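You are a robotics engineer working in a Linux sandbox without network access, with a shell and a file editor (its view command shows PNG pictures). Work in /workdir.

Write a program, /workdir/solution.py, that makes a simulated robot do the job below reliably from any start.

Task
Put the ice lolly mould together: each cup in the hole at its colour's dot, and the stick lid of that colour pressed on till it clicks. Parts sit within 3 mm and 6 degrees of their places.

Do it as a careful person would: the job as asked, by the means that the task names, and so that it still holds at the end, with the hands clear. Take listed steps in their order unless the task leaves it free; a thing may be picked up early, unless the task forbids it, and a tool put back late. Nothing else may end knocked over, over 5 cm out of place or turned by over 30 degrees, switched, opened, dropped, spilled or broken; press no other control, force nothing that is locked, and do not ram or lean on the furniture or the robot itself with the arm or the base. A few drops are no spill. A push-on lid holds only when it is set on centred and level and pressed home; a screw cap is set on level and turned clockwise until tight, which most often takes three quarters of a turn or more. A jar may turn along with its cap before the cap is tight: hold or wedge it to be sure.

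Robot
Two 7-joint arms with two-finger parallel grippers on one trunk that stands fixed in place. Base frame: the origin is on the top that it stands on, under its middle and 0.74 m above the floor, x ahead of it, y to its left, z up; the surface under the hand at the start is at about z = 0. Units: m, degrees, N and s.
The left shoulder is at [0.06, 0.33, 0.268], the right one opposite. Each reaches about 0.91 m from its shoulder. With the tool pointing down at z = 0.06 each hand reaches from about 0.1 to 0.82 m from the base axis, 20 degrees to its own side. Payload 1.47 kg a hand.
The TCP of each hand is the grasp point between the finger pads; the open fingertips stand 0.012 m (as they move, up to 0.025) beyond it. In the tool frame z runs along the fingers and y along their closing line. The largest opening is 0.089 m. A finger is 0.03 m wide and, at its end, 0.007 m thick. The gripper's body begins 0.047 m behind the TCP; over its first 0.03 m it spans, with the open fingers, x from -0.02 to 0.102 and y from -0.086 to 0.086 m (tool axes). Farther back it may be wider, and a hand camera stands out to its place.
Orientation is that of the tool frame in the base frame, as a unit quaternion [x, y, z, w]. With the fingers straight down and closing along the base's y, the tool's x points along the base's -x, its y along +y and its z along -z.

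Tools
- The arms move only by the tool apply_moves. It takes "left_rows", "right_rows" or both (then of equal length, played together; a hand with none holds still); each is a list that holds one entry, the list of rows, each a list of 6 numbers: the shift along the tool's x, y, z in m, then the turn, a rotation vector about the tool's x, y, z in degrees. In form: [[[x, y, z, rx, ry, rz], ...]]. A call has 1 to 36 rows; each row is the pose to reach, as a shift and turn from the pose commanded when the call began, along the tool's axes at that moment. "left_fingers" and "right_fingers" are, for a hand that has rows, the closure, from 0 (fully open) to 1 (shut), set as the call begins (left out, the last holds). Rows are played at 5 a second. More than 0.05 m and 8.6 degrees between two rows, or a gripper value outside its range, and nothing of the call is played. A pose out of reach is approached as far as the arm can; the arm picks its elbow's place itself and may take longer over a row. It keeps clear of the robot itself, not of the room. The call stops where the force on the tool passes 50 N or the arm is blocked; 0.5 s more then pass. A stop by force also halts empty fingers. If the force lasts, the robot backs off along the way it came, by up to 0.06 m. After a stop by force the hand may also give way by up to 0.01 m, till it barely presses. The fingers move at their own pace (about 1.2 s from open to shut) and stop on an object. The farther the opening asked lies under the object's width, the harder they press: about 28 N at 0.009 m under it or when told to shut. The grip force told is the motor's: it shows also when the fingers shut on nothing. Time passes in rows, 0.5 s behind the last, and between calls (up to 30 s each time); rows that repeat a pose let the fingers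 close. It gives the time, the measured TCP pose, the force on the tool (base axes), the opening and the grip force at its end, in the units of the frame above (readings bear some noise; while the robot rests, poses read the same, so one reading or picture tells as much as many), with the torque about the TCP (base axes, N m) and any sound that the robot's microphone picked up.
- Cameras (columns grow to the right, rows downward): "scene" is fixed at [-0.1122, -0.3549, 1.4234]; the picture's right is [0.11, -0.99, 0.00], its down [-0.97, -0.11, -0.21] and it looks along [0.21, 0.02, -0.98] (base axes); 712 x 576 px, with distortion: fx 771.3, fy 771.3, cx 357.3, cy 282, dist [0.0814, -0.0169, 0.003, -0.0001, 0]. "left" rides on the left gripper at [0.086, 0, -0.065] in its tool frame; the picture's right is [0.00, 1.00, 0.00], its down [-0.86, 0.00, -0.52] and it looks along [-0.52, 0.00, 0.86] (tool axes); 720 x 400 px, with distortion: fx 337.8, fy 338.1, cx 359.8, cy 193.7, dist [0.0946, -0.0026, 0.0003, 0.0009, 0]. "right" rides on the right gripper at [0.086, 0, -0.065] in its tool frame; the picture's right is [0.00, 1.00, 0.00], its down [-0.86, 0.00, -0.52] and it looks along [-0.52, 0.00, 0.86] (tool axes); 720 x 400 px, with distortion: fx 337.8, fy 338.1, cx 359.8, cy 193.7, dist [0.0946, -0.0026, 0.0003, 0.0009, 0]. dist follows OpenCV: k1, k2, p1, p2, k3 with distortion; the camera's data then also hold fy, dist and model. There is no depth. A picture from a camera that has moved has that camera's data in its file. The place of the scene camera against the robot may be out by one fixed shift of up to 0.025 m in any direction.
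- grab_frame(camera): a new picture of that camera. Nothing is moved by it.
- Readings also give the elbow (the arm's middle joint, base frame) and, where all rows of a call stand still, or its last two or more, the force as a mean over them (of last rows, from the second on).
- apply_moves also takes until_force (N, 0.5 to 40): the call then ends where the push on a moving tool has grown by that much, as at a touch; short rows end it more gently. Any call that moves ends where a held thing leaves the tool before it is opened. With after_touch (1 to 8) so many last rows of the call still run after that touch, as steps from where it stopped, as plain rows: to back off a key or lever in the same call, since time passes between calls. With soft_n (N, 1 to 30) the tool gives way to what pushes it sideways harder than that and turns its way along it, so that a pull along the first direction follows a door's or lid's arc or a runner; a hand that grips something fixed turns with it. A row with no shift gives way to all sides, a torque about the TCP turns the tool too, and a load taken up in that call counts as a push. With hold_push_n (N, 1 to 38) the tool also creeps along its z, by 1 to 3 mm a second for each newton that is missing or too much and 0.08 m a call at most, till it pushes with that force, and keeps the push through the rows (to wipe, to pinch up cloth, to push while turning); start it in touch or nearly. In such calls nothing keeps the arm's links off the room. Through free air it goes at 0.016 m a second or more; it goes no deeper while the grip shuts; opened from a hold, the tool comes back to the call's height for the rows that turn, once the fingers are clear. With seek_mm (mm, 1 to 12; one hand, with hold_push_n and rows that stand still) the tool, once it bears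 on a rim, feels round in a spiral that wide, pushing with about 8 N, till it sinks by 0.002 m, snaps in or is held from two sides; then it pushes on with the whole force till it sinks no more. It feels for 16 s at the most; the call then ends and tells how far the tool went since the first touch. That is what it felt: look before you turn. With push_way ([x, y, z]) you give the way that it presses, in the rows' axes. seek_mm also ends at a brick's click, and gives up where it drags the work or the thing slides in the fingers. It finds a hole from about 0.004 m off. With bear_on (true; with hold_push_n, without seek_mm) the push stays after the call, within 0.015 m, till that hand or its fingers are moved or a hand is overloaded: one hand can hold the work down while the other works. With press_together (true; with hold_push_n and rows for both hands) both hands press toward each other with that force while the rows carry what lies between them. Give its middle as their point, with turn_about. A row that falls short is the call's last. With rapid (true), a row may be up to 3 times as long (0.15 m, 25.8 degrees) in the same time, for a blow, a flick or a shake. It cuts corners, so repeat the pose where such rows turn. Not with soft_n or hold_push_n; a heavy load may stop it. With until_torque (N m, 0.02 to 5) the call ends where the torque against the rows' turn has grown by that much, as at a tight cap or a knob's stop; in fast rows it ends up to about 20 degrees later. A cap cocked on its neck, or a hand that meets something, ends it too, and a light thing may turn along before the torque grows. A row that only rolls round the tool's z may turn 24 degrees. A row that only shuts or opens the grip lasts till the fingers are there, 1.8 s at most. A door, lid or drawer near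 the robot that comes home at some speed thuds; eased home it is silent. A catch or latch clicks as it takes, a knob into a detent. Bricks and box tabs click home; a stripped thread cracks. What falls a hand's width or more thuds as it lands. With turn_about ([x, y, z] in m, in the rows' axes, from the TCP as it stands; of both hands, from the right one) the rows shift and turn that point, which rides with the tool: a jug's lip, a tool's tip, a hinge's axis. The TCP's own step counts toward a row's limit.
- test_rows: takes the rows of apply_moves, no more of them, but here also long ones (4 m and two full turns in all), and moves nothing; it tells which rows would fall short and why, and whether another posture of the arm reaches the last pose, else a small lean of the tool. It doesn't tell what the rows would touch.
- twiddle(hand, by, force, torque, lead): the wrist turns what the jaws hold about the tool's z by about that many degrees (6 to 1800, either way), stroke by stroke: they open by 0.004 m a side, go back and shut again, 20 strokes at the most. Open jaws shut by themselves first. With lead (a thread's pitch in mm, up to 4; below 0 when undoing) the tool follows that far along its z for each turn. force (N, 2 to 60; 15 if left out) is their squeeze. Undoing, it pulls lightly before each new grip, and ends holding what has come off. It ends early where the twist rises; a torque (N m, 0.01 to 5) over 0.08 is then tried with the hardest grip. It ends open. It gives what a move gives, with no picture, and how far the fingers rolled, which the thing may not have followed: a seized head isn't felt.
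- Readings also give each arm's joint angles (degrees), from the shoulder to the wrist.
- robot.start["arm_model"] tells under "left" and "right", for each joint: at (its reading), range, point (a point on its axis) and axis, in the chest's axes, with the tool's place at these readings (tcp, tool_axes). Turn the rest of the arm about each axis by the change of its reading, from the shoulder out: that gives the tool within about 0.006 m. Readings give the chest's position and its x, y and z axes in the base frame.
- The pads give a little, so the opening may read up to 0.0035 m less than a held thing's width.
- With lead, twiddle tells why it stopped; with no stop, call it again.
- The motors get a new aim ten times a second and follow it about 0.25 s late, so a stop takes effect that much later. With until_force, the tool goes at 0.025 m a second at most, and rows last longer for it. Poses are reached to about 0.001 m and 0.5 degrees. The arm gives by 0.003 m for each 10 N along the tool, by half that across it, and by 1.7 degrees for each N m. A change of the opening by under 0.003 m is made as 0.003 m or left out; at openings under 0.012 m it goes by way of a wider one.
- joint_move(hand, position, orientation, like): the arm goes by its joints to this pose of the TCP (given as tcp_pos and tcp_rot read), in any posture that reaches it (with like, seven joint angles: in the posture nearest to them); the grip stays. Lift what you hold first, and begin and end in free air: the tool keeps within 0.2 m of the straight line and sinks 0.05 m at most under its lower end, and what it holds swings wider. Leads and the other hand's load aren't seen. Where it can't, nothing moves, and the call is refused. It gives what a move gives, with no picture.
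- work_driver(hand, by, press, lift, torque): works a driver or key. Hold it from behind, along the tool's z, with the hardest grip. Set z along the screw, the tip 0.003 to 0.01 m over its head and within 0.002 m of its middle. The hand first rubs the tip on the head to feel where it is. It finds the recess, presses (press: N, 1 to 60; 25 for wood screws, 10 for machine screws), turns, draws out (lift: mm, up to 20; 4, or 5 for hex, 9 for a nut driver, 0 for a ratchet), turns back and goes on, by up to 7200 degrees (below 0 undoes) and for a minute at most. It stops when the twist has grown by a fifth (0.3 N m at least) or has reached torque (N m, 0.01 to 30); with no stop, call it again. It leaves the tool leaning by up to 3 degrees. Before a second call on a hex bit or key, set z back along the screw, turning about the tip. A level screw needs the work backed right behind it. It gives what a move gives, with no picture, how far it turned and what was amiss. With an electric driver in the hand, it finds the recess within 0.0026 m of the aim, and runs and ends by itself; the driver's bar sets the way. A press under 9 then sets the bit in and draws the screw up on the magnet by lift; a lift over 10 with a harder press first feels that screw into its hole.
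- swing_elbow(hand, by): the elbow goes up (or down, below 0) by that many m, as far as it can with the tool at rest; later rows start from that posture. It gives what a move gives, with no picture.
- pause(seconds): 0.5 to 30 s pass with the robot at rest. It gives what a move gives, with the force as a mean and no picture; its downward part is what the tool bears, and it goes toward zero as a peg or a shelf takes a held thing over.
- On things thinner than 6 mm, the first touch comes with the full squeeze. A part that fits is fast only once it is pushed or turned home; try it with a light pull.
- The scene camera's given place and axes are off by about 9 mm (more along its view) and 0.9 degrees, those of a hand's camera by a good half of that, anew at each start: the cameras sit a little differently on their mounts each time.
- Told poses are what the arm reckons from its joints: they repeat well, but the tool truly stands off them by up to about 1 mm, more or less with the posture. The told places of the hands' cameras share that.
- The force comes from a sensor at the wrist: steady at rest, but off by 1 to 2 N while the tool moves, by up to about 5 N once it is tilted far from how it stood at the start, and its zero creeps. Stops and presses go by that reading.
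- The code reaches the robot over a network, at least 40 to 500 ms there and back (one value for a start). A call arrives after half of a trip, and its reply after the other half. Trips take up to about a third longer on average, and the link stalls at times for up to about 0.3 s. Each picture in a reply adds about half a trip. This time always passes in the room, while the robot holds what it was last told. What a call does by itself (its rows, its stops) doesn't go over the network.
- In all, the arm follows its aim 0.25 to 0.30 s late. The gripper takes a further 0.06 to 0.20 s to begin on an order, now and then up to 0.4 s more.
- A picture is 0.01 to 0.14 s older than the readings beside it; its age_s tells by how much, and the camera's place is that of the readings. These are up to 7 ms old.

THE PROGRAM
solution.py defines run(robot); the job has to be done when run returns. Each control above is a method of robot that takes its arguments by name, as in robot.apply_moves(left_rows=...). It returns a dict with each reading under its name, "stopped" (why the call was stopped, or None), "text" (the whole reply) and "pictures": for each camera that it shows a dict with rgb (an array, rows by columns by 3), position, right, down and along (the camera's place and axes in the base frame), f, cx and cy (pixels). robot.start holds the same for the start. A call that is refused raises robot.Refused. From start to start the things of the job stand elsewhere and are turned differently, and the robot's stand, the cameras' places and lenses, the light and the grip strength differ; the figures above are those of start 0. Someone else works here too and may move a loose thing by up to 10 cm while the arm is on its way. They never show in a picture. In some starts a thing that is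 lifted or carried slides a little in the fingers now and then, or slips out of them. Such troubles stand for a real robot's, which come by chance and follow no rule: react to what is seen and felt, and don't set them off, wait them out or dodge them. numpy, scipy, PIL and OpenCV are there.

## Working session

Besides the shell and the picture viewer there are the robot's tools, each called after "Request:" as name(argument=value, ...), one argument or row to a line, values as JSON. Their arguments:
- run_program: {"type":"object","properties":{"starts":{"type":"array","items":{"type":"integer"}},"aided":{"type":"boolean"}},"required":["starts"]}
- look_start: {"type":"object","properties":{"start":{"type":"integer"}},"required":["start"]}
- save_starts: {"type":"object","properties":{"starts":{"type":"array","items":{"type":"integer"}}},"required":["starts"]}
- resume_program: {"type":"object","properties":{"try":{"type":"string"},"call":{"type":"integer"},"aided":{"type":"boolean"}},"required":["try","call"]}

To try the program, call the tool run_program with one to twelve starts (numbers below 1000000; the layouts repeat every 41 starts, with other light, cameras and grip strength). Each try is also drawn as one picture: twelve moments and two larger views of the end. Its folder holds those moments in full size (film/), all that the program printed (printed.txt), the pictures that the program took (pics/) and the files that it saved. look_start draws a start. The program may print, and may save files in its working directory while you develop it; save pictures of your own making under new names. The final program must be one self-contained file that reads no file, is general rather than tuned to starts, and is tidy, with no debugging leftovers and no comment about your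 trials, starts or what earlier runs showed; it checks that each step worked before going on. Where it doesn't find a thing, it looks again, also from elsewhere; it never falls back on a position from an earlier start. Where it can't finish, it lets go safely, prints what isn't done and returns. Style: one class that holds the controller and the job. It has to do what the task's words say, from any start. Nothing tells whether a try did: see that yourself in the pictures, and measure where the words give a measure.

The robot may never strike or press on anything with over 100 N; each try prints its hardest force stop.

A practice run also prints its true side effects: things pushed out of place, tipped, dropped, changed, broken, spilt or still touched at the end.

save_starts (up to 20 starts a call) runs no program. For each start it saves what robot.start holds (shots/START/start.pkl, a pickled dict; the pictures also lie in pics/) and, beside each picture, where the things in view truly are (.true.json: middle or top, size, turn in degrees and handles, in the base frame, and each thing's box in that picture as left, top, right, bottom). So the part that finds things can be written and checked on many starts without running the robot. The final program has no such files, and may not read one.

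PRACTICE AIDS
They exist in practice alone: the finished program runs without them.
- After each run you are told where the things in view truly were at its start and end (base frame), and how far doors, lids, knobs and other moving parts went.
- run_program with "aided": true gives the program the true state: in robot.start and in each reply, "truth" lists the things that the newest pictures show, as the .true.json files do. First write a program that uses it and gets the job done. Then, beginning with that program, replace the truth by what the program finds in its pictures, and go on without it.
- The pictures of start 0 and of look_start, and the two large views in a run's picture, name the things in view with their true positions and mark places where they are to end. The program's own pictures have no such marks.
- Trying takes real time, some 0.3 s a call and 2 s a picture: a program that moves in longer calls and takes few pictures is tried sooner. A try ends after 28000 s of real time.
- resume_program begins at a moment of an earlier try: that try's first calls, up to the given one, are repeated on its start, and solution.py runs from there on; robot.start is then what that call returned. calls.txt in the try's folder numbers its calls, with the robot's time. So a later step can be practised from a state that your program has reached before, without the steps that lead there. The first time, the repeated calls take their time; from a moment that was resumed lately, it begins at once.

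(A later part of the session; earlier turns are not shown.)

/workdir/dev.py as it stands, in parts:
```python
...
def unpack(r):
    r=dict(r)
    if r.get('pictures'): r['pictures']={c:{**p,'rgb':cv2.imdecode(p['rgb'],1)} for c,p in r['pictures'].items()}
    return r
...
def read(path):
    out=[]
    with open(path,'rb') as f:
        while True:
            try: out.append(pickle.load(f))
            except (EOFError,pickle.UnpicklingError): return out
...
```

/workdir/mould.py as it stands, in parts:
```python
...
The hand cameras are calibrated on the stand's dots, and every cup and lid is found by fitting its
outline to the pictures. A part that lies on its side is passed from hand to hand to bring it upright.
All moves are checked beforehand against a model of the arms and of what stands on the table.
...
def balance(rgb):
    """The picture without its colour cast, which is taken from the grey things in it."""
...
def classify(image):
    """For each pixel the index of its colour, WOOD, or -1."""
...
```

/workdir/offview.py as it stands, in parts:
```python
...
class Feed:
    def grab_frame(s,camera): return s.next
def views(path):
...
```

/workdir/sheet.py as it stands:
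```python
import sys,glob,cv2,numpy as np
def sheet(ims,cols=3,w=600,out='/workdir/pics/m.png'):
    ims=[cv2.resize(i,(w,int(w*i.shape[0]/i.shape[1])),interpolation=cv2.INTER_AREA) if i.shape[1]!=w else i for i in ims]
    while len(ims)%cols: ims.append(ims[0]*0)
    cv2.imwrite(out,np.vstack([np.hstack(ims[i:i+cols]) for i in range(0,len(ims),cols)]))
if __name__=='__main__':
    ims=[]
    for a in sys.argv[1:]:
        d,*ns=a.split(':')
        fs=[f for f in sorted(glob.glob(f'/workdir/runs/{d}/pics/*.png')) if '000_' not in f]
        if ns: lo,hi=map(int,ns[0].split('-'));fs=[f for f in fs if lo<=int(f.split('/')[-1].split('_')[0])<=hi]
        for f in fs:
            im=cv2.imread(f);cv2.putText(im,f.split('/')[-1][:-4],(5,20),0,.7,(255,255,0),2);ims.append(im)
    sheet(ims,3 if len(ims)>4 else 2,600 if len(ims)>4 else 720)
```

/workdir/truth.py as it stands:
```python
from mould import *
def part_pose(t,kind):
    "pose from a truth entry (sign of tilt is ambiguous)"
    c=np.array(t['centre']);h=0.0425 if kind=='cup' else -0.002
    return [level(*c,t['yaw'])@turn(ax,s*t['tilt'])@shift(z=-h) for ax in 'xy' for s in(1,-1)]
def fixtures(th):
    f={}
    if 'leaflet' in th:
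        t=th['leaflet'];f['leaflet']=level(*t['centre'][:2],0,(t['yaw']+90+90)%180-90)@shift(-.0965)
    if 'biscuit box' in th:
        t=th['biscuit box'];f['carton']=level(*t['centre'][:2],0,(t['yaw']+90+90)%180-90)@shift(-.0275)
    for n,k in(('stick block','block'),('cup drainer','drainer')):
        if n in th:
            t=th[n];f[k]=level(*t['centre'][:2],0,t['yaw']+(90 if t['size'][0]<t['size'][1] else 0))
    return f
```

```bash
cd /workdir; awk '/install blue lid/{f=1} f' runs/014_start1/trace.txt | grep -v "lower.*0.06[37]0" | cut -c1-190 | head -120
```

```text
 254  414.6  install blue lid
 254  414.6   plan_pick blue lid  right skirt @18 open 0.072 cost 2.2 e[-0.6 -0.9 -1.2] tilt 107.7/108 yaw -0.6
 260  425.8   plan_pick blue lid   right skirt @18 open 0.072 cost 1.7 e[-0.3 -1.1 -1.3] tilt 107.6/108 yaw -0.3
 265  437.2   take right blue lid skirt w 0.0529 e[-0.7  0.  -0.6] tilt 107.7/108 yaw -0.1 F[ 0.74 -0.66  0.28]
 268  440.5   track_load blue lid  n109 0.86 off [0.2 0.2 0.6] [-0.2 -0.3  0.1] doubt [0.3 0.3 0.3] e[-0.8 -0.5 -0.1] tilt 107.4/108 yaw -0.2
 268  440.5   hand_over blue lid 
 275  451.7    track_load blue lid  n111 0.89 off [-0.9 -0.2  0.7] [-0.3 -0.7 -0.1] doubt [0.3 0.3 0.3] e[ 1.8 -0.   0.2] tilt 69.4/70 yaw 0.0
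 281  460.1    take left blue lid handle w 0.0120 e[ 1.2 -1.   0.8] tilt 70.1/70 yaw -0.1 F[ 0.48 -1.11  0.83]
 287  469.4    track_load blue lid  n47 0.63 off [-3.   0.7  1.5] [ 0.9  0.4 -2.6] doubt [0.8 1.3 0.5] e[-1.7 -1.7  0.3] tilt 69.2/70 yaw 1.2
 290  473.2    track_load blue lid  n57 0.84 off [-1.5  0.2 -0.5] [ 0.3  0.2 -1.5] doubt [0.6 0.7 0.6] e[-0.8 -0.4  0.3] tilt 0.6/1 yaw 1.4
 290  473.2   look_at_seat blue lid stand [-0.1 -0.4] 0.3 cup n83 0.94 e[ 0.2  0.4 -0.5] tilt 0.1/0 yaw -0.1
 293  478.4    track_load blue lid  n56 0.80 off [-2.   0.2 -0.7] [ 0.2  0.3 -0.8] doubt [0.7 0.8 0.9] e[-0.3 -0.5 -0. ] tilt 0.1/0 yaw 0.3
 293  478.4   look_at_seat blue lid stand [-0.1 -0.4] 0.3 cup n82 0.94 e[-0.3  0.1 -0.5] tilt 0.1/0 yaw 0.1
 293  478.4   insert blue lid
 295  480.1     track_load blue lid  n42 0.66 off [-26.2  -0.3  34.9] [  0.  104.4   1.2] doubt [0.5 0.5 0.7] e[11.5  8.1 15.1] tilt 104.2/0 yaw 2.2
 295  480.1    look_at_seat blue lid stand [-0.1 -0.4] 0.3 cup n59 0.91 e[-0.2  0.3 -0.5] tilt 0.0/0 yaw 0.0
 297  482.9   hand_over blue lid 
 302  491.4    track_load blue lid  n48 0.91 off [-2.6 -0.1  0.4] [-0.1  0.9  0.5] doubt [0.7 0.8 0.9] e[-0.2 -0.6 -1.2] tilt 19.0/19 yaw -0.5
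 307  498.6    track_load blue lid  n58 0.78 off [-2.3  0.   0.4] [0.  0.4 0.7] doubt [0.6 0.8 0.8] e[-0.5 -0.9 -1.2] tilt 18.8/19 yaw -0.9
 311  503.1    track_load blue lid  n48 0.91 off [-2.  -0.1 -0.3] [-0.   0.6  0.7] doubt [0.7 0.8 0.8] e[-0.3  0.3  0.2] tilt 0.3/0 yaw -0.9
 311  503.1   look_at_seat blue lid stand [-0.1 -0.4] 0.3 cup n84 0.94 e[-0.4 -0.  -0.5] tilt 0.1/0 yaw 0.0
 311  503.1   insert blue lid
 313  504.8     track_load blue lid  n83 0.53 off [-2.6  0.1 -0.1] [0.2 1.1 0.2] doubt [0.7 0.5 0.5] e[-0.3  0.1 -0.3] tilt 0.4/0 yaw -0.5
 313  504.8    look_at_seat blue lid stand [-0.1 -0.4] 0.3 cup n60 0.92 e[-0.3  0.  -0.5] tilt 0.0/0 yaw 0.1
 314  506.1    lower blue lid  0.0590 -> 0.0592  F[ 0.1 -0.8  0.4] M[0.11, 0.0, 0.0]
 315  508.7    lower blue lid  0.0150 -> 0.0145  F[ 0.1 -0.8  0.3] M[0.1, -0.01, -0.01]
 316  510.7    lower blue lid  -0.0050 -> 0.0015 STOP F[ 0.3 -0.9  1.2] M[0.14, 0.03, -0.01]
 324  518.5    press left  True F[ 1.2 -2.4  7.9]
 324  518.5    let_go blue lid 
 327  521.8  install yellow lid
 327  521.8   plan_pick yellow lid  right handle @7 open 0.030 cost 0.6 e[-0.8 -1.5 -2. ] tilt 7.1/6 yaw 0.0
 332  529.8   plan_pick yellow lid   right handle @6 open 0.030 cost -0.1 e[-0.4 -1.  -0.4] tilt 5.9/6 yaw -0.4
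 337  538.2   take right yellow lid handle w 0.0120 e[-0.6 -1.9  0.5] tilt 5.6/7 yaw -0.1 F[ 0.26 -0.38 -0.2 ]
 340  541.5   track_load yellow lid  n67 0.75 off [ 2.3  0.3 -0.9] [ 0.1 -2.5 -0.3] doubt [0.5 0.4 0.6] e[-1.1 -1.4  2. ] tilt 6.6/6 yaw -0.0
 343  544.3    track_load yellow lid  n94 0.39 off [ 9.9 -0.3 -4.1] [  0.  -13.4  -0.2] doubt [1.1 0.9 1. ] e[-0.2 -0.7  5.6] tilt 10.9/1 yaw -0.0
 343  544.3   look_at_seat yellow lid stand [ 0.8 -0.4] 0.1 cup n81 0.88 e[ 0.7  0.3 -0.5] tilt 0.0/0 yaw -0.4
 343  544.3   hand_over yellow lid 
 349  554.5    track_load yellow lid  n54 0.90 off [ 8.9  0.7 -2.6] [ -0.6 -11.9   1.7] doubt [1.2 0.8 1.7] e[ 3.6 -4.   0.5] tilt 78.6/77 yaw -10.3
 356  562.7    track_load yellow lid  n56 0.90 off [ 8.5  0.6 -2.4] [ -0.7 -11.5   1.9] doubt [1.2 0.8 1.7] e[ 3.4 -3.6  0.3] tilt 78.6/77 yaw -9.8
 356  562.7   hand_over yellow lid 
 361  570.5    track_load yellow lid  n54 0.90 off [ 8.6  0.7 -2.8] [ -0.6 -11.8   1.6] doubt [1.2 0.8 1.7] e[ 3.4 -4.2  0.7] tilt 78.5/77 yaw -10.0
 368  579.3    track_load yellow lid  n54 0.90 off [ 8.6  0.7 -2.7] [ -0.6 -11.7   1.8] doubt [1.2 0.8 1.7] e[ 3.3 -4.1  0.7] tilt 78.4/77 yaw -9.9
 368  579.3   hand_over yellow lid 
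 374  590.8    track_load yellow lid  n48 0.70 off [ 0.4 -0.6  3.6] [ 0.9 -1.6 -2.5] doubt [0.7 1.  0.5] e[-0.7  1.6 -0.8] tilt 78.6/78 yaw -0.2
 379  597.4    track_load yellow lid  n54 0.78 off [ 1.  -0.5  2.9] [ 0.7 -1.8 -2.4] doubt [0.7 0.8 0.9] e[-0.8  0.5 -0.9] tilt 78.4/78 yaw 0.1
 382  603.3    track_load yellow lid  n48 0.42 off [ 6.3 -0.1  1.2] [ 0.1 -2.8 -0.1] doubt [0.5 0.6 1.6] e[ 0.2 -1.1  3.1] tilt 1.1/3 yaw -0.7
 382  603.3   look_at_seat yellow lid stand [ 0.9 -0.4] 0.1 cup n83 0.78 e[ 0.7  0.4 -0.5] tilt 0.0/0 yaw -0.5
 382  603.3   insert yellow lid
 384  605.2     track_load yellow lid  n76 0.49 off [ 7.2 -0.   0.6] [-0.1 -4.5  1. ] doubt [0.5 1.1 0.6] e[-0.1 -0.8  3.8] tilt 2.0/4 yaw -1.8
 384  605.2    look_at_seat yellow lid stand [ 0.5 -0.2] 0.1 cup n45 0.90 e[ 0.3  0.5 -0.5] tilt 0.0/0 yaw -0.4
 385  606.4    lower yellow lid  0.0590 -> 0.0601  F[ 0.1 -0.5 -0.6] M[0.07, 0.0, 0.01]
 386  609.2    lower yellow lid  0.0150 -> 0.0143  F[ 0.4 -0.3 -0.5] M[0.05, 0.04, 0.01]
 387  610.8    lower yellow lid  -0.0050 -> 0.0070 STOP F[ 0.3 -0.6  0.9] M[0.02, 0.0, 0.01]
 391  615.1    track_load yellow lid  n86 0.44 off [ 7.9 -0.1  0.3] [ 0.  -6.1  1. ] doubt [1.8 1.  2.1] e[ 0.5 -0.1  4.1] tilt 1.6/5 yaw -1.7
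 391  615.1   look_at_seat yellow lid stand [ 0.9 -0.1] 0.2 cup n68 0.90 e[ 1.1 -0.  -0.5] tilt 0.0/0 yaw -0.4
 391  615.1   insert yellow lid
 393  617.0     track_load yellow lid  n112 0.26 off [ 8.5 -0.   0.4] [-0.  -6.2 -0.2] doubt [0.9 0.9 0.8] e[ 0.4 -0.8  4.2] tilt 0.2/7 yaw 0.1
 393  617.0    look_at_seat yellow lid stand [ 0.6 -0.3] 0.1 cup n42 0.89 e[ 0.9 -0.2 -0.5] tilt 0.0/0 yaw -0.3
 394  618.2    lower yellow lid  0.0590 -> 0.0587  F[ 0.2 -0.4 -0.5] M[0.06, 0.02, 0.01]
 395  620.8    lower yellow lid  0.0150 -> 0.0144  F[ 0.3 -0.4 -0.8] M[0.05, 0.03, 0.01]
 396  622.3    lower yellow lid  -0.0050 -> 0.0078 STOP F[ 0.  -0.3  0.2] M[0.06, -0.01, 0.01]
 400  626.7    track_load yellow lid  n58 0.41 off [8.5 0.1 0.4] [ 0.1 -6.5  0.9] doubt [0.4 0.4 1.2] e[ 0.6 -0.3  4.1] tilt 0.5/7 yaw -1.2
 400  626.7   look_at_seat yellow lid stand [ 0.7 -0. ] 0.2 cup n72 0.92 e[ 1.1  0.2 -0.5] tilt 0.0/0 yaw 0.1
 400  626.7   insert yellow lid
 402  628.5     track_load yellow lid  n103 0.28 off [ 8.5 -0.1  0.1] [ 0.2 -5.8  1.1] doubt [0.8 0.9 0.7] e[ 0.5 -0.2  4.4] tilt 0.7/7 yaw -1.3
 402  628.5    look_at_seat yellow lid stand [ 0.6 -0.3] 0.1 cup n42 0.89 e[ 1.1 -0.3 -0.5] tilt 0.0/0 yaw -0.4
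 403  629.8    lower yellow lid  0.0590 -> 0.0590  F[ 0.4 -0.4 -0.3] M[0.07, 0.04, 0.0]
 404  632.4    lower yellow lid  0.0150 -> 0.0150  F[ 0.3  0.  -0.5] M[0.01, 0.02, 0.01]
 405  634.0    lower yellow lid  -0.0050 -> 0.0080 STOP F[ 0.  -0.6  0.3] M[0.1, -0.01, 0.0]
 408  638.3  !! install yellow lid the yellow lid did not go in
 408  638.3  recover 
 408  638.3   set_down yellow lid
 411  649.0    lower yellow lid  0.0200 -> 0.0199  F[ 0.1 -0.5 -0.8] M[0.09, 0.01, 0.01]
 412  650.8    lower yellow lid  -0.0100 -> 0.0040 STOP F[ 0.2 -0.6  0.7] M[0.1, -0.01, 0.0]
 412  650.8    let_go yellow lid 
 417  656.3     lose yellow lid 
 417  656.3  install yellow lid
 417  656.3   plan_pick yellow lid  right skirt @4 open 0.072 cost 2.2 e[-0.9 -0.7 -0.1] tilt 107.1/108 yaw 0.7
 420  661.3   plan_pick yellow lid   right skirt @4 open 0.072 cost 1.6 e[-0.2 -0.6 -0.3] tilt 107.5/108 yaw 0.8
 425  672.0   take right yellow lid skirt w 0.0531 e[ 0.6  0.  -0.3] tilt 107.7/108 yaw 0.1 F[-0.33 -0.21 -0.24]
 428  675.3   track_load yellow lid  n95 0.83 off [ 0.1  0.1 -0. ] [-0.1  0.7  1. ] doubt [0.4 0.3 0.7] e[ 0.1 -0.9 -0.3] tilt 107.2/108 yaw -0.9
 428  675.3   hand_over yellow lid 
 435  688.0    track_load yellow lid  n94 0.78 off [2.6 0.1 0.6] [ 0.  -3.3  0.6] doubt [0.4 0.3 0.7] e[ 0.3  0.5 -0.6] tilt 34.7/35 yaw 0.3
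 441  695.6    take left yellow lid handle w 0.0120 e[ 0.2 -0.2 -0.2] tilt 35.4/35 yaw -0.2 F[-0.25 -1.14  0.23]
 446  704.2    track_load yellow lid  n73 0.92 off [ 1.6  0.5 -0.7] [-0.1 -0.9 -1.6] doubt [0.4 0.3 0.7] e[-1.  -0.3  0.2] tilt 35.3/35 yaw 1.5
 449  710.1    track_load yellow lid  n84 0.78 off [ 0.7  0.1 -0.1] [ 0.  -1.2  0.1] doubt [0.4 0.3 0.7] e[-0.6  0.1 -0. ] tilt 0.7/1 yaw -0.3
 449  710.1   look_at_seat yellow lid stand [ 0.6 -0.3] 0.1 cup n91 0.95 e[-0.5 -0.7 -0.5] tilt 0.1/0 yaw -0.2
 449  710.1   insert yellow lid
 451  711.9     track_load yellow lid  n91 0.44 off [21.3  0.  -3.1] [ -0.3 -34.4  -0.9] doubt [0.6 1.1 1. ] e[-2.8 -2.9  7.3] tilt 32.8/1 yaw 1.2
 451  711.9    look_at_seat yellow lid stand [ 0.6 -0.3] 0.1 cup n77 0.82 e[-0.1 -0.6 -0.5] tilt 0.0/0 yaw -0.3
 453  714.7   hand_over yellow lid 
 458  722.7    track_load yellow lid  n63 0.56 off [ 1.6 -0.2  5.4] [-0.  -0.6  0.4] doubt [0.8 0.5 0.9] e[ 0.2 -0.1 -0.1] tilt 29.2/29 yaw -0.2
 463  730.1    track_load yellow lid  n72 0.81 off [ 1.8 -0.3  5.4] [ 0.2 -0.9 -0. ] doubt [0.5 0.4 0.7] e[-0.7 -0.3 -0.2] tilt 29.4/30 yaw 0.1
 467  734.3    track_load yellow lid  n69 0.82 off [1.6 0.1 5.5] [ 0.2 -1.5  0.6] doubt [0.7 0.4 1.2] e[-0.4 -0.6  0.7] tilt 0.4/1 yaw -0.9
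 467  734.3   look_at_seat yellow lid stand [ 0.6 -0.3] 0.1 cup n93 0.95 e[-0.3 -0.7 -0.5] tilt 0.1/0 yaw -0.1
 467  734.3   insert yellow lid
 469  736.0     track_load yellow lid  n91 0.39 off [1.6 0.3 5.6] [ 0.5 -1.6  0.9] doubt [1.2 1.5 0.8] e[-1.1 -0.5  0.5] tilt 0.6/1 yaw -1.4
 469  736.0    look_at_seat yellow lid stand [ 0.6 -0.3] 0.1 cup n76 0.91 e[-0.5 -1.  -0.5] tilt 0.1/0 yaw -0.4
 470  737.3    lower yellow lid  0.0590 -> 0.0599  F[ 0.  -0.9  0.6] M[0.11, -0.03, -0.05]
 471  739.9    lower yellow lid  0.0150 -> 0.0147  F[ 0.5 -1.2  0.4] M[0.15, 0.04, -0.05]
 472  741.9    lower yellow lid  -0.0050 -> 0.0020 STOP F[ 0.6 -1.2  1.1] M[0.14, 0.04, -0.05]
 481  750.6    press left  True F[ 0.5 -3.   8.1]
 481  750.6    let_go yellow lid 
 484  754.0  install red lid
 484  754.0   plan_pick red lid  right handle @17 open 0.030 cost 1.1 e[ 1.  -1.6 -2.2] tilt 2.6/2 yaw -0.3
 489  761.2   plan_pick red lid   right handle @17 open 0.030 cost 0.5 e[ 0.9 -0.9 -1.5] tilt 2.7/2 yaw 0.4
 494  769.7   take right red lid handle w 0.0120 e[ 0.3 -0.5 -1.5] tilt 2.3/2 yaw -0.5 F[ 0.44 -0.44 -0.25]
 497  773.0   track_load red lid  n81 0.76 off [ 0.3 -0.3 -1.5] [-0.1  0.3  0.6] doubt [0.7 0.8 1.1] e[ 0.6 -1.9 -0.4] tilt 2.4/2 yaw -1.0
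 500  776.0    track_load red lid  n70 0.80 off [-0.7  0.2  0.2] [ 0.3  0.8 -0.1] doubt [0.5 0.4 1.1] e[ 0.7 -0.4 -0.5] tilt 0.8/0 yaw -0.1
 500  776.0   look_at_seat red lid stand [-0.6 -0.6] 0.2 cup n92 0.95 e[ 0.2  0.3 -0.5] tilt 0.0/0 yaw 0.5
 500  776.0   insert red lid
 502  777.8     track_load red lid  n110 0.40 off [-0.7  0.2 -0.2] [0.8 1.2 0.5] doubt [0.8 0.9 0.5] e[ 0.3  0.3 -0.9] tilt 0.6/0 yaw -0.4
 502  777.8    look_at_seat red lid stand [-0.6 -0.6] 0.2 cup n75 0.94 e[ 0.5  0.3 -0.5] tilt 0.0/0 yaw 0.6
 503  779.0    lower red lid  0.0590 -> 0.0593  F[ 0.6 -0.3 -0.4] M[0.05, 0.07, 0.0]
 504  781.5    lower red lid  0.0150 -> 0.0154  F[ 0.5 -0.7 -0.2] M[0.11, 0.05, -0.01]
 505  783.8    lower red lid  -0.0050 -> 0.0007 STOP F[ 0.5 -0.8  0.4] M[0.13, 0.07, -0.01]
 511  789.6    press right  True F[ 3.3  2.2 -1. ]
 511  789.6    let_go red lid 
 514  792.9  install orange lid
 514  792.9   plan_pick orange lid  right handle @1 open 0.030 cost 0.3 e[ 0.8 -0.4 -0.5] tilt 1.0/0 yaw -0.8
```

```bash
cd /workdir; cat > pic.py <<'E'
"pic.py RUN colour n n n: crops of hand pictures with the colour mask"
import sys
from offview import *
from sheet import sheet
d,col,*ns=sys.argv[1:];L=read('runs/%s/log.pkl'%d);ims=[]
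for n in ns:
    if not n.isdigit(): col=n;continue
    n=int(n)
    while L[n][0]!='grab_frame': n-=1
    h=L[n][1]['camera'];rgb=unpack(L[n][2])['pictures'][h]['rgb'];im=balance(rgb);lab=classify(im)
    a=np.clip(im*1.2,0,255).astype(np.uint8);b=a.copy();b[lab!=COLOURS.index(col)]//=4
    a=np.hstack([a[60:400,230:490],b[60:400,230:490]])[...,::-1].copy();cv2.putText(a,'%s%d'%(h[0],n),(5,20),0,.7,(255,255,0),2);ims.append(a)
sheet(ims,3,520)
E
python pic.py 014_start1 blue 287 290 295 yellow 340 343 349 384 451 red 502
```

```text
(no output)
```

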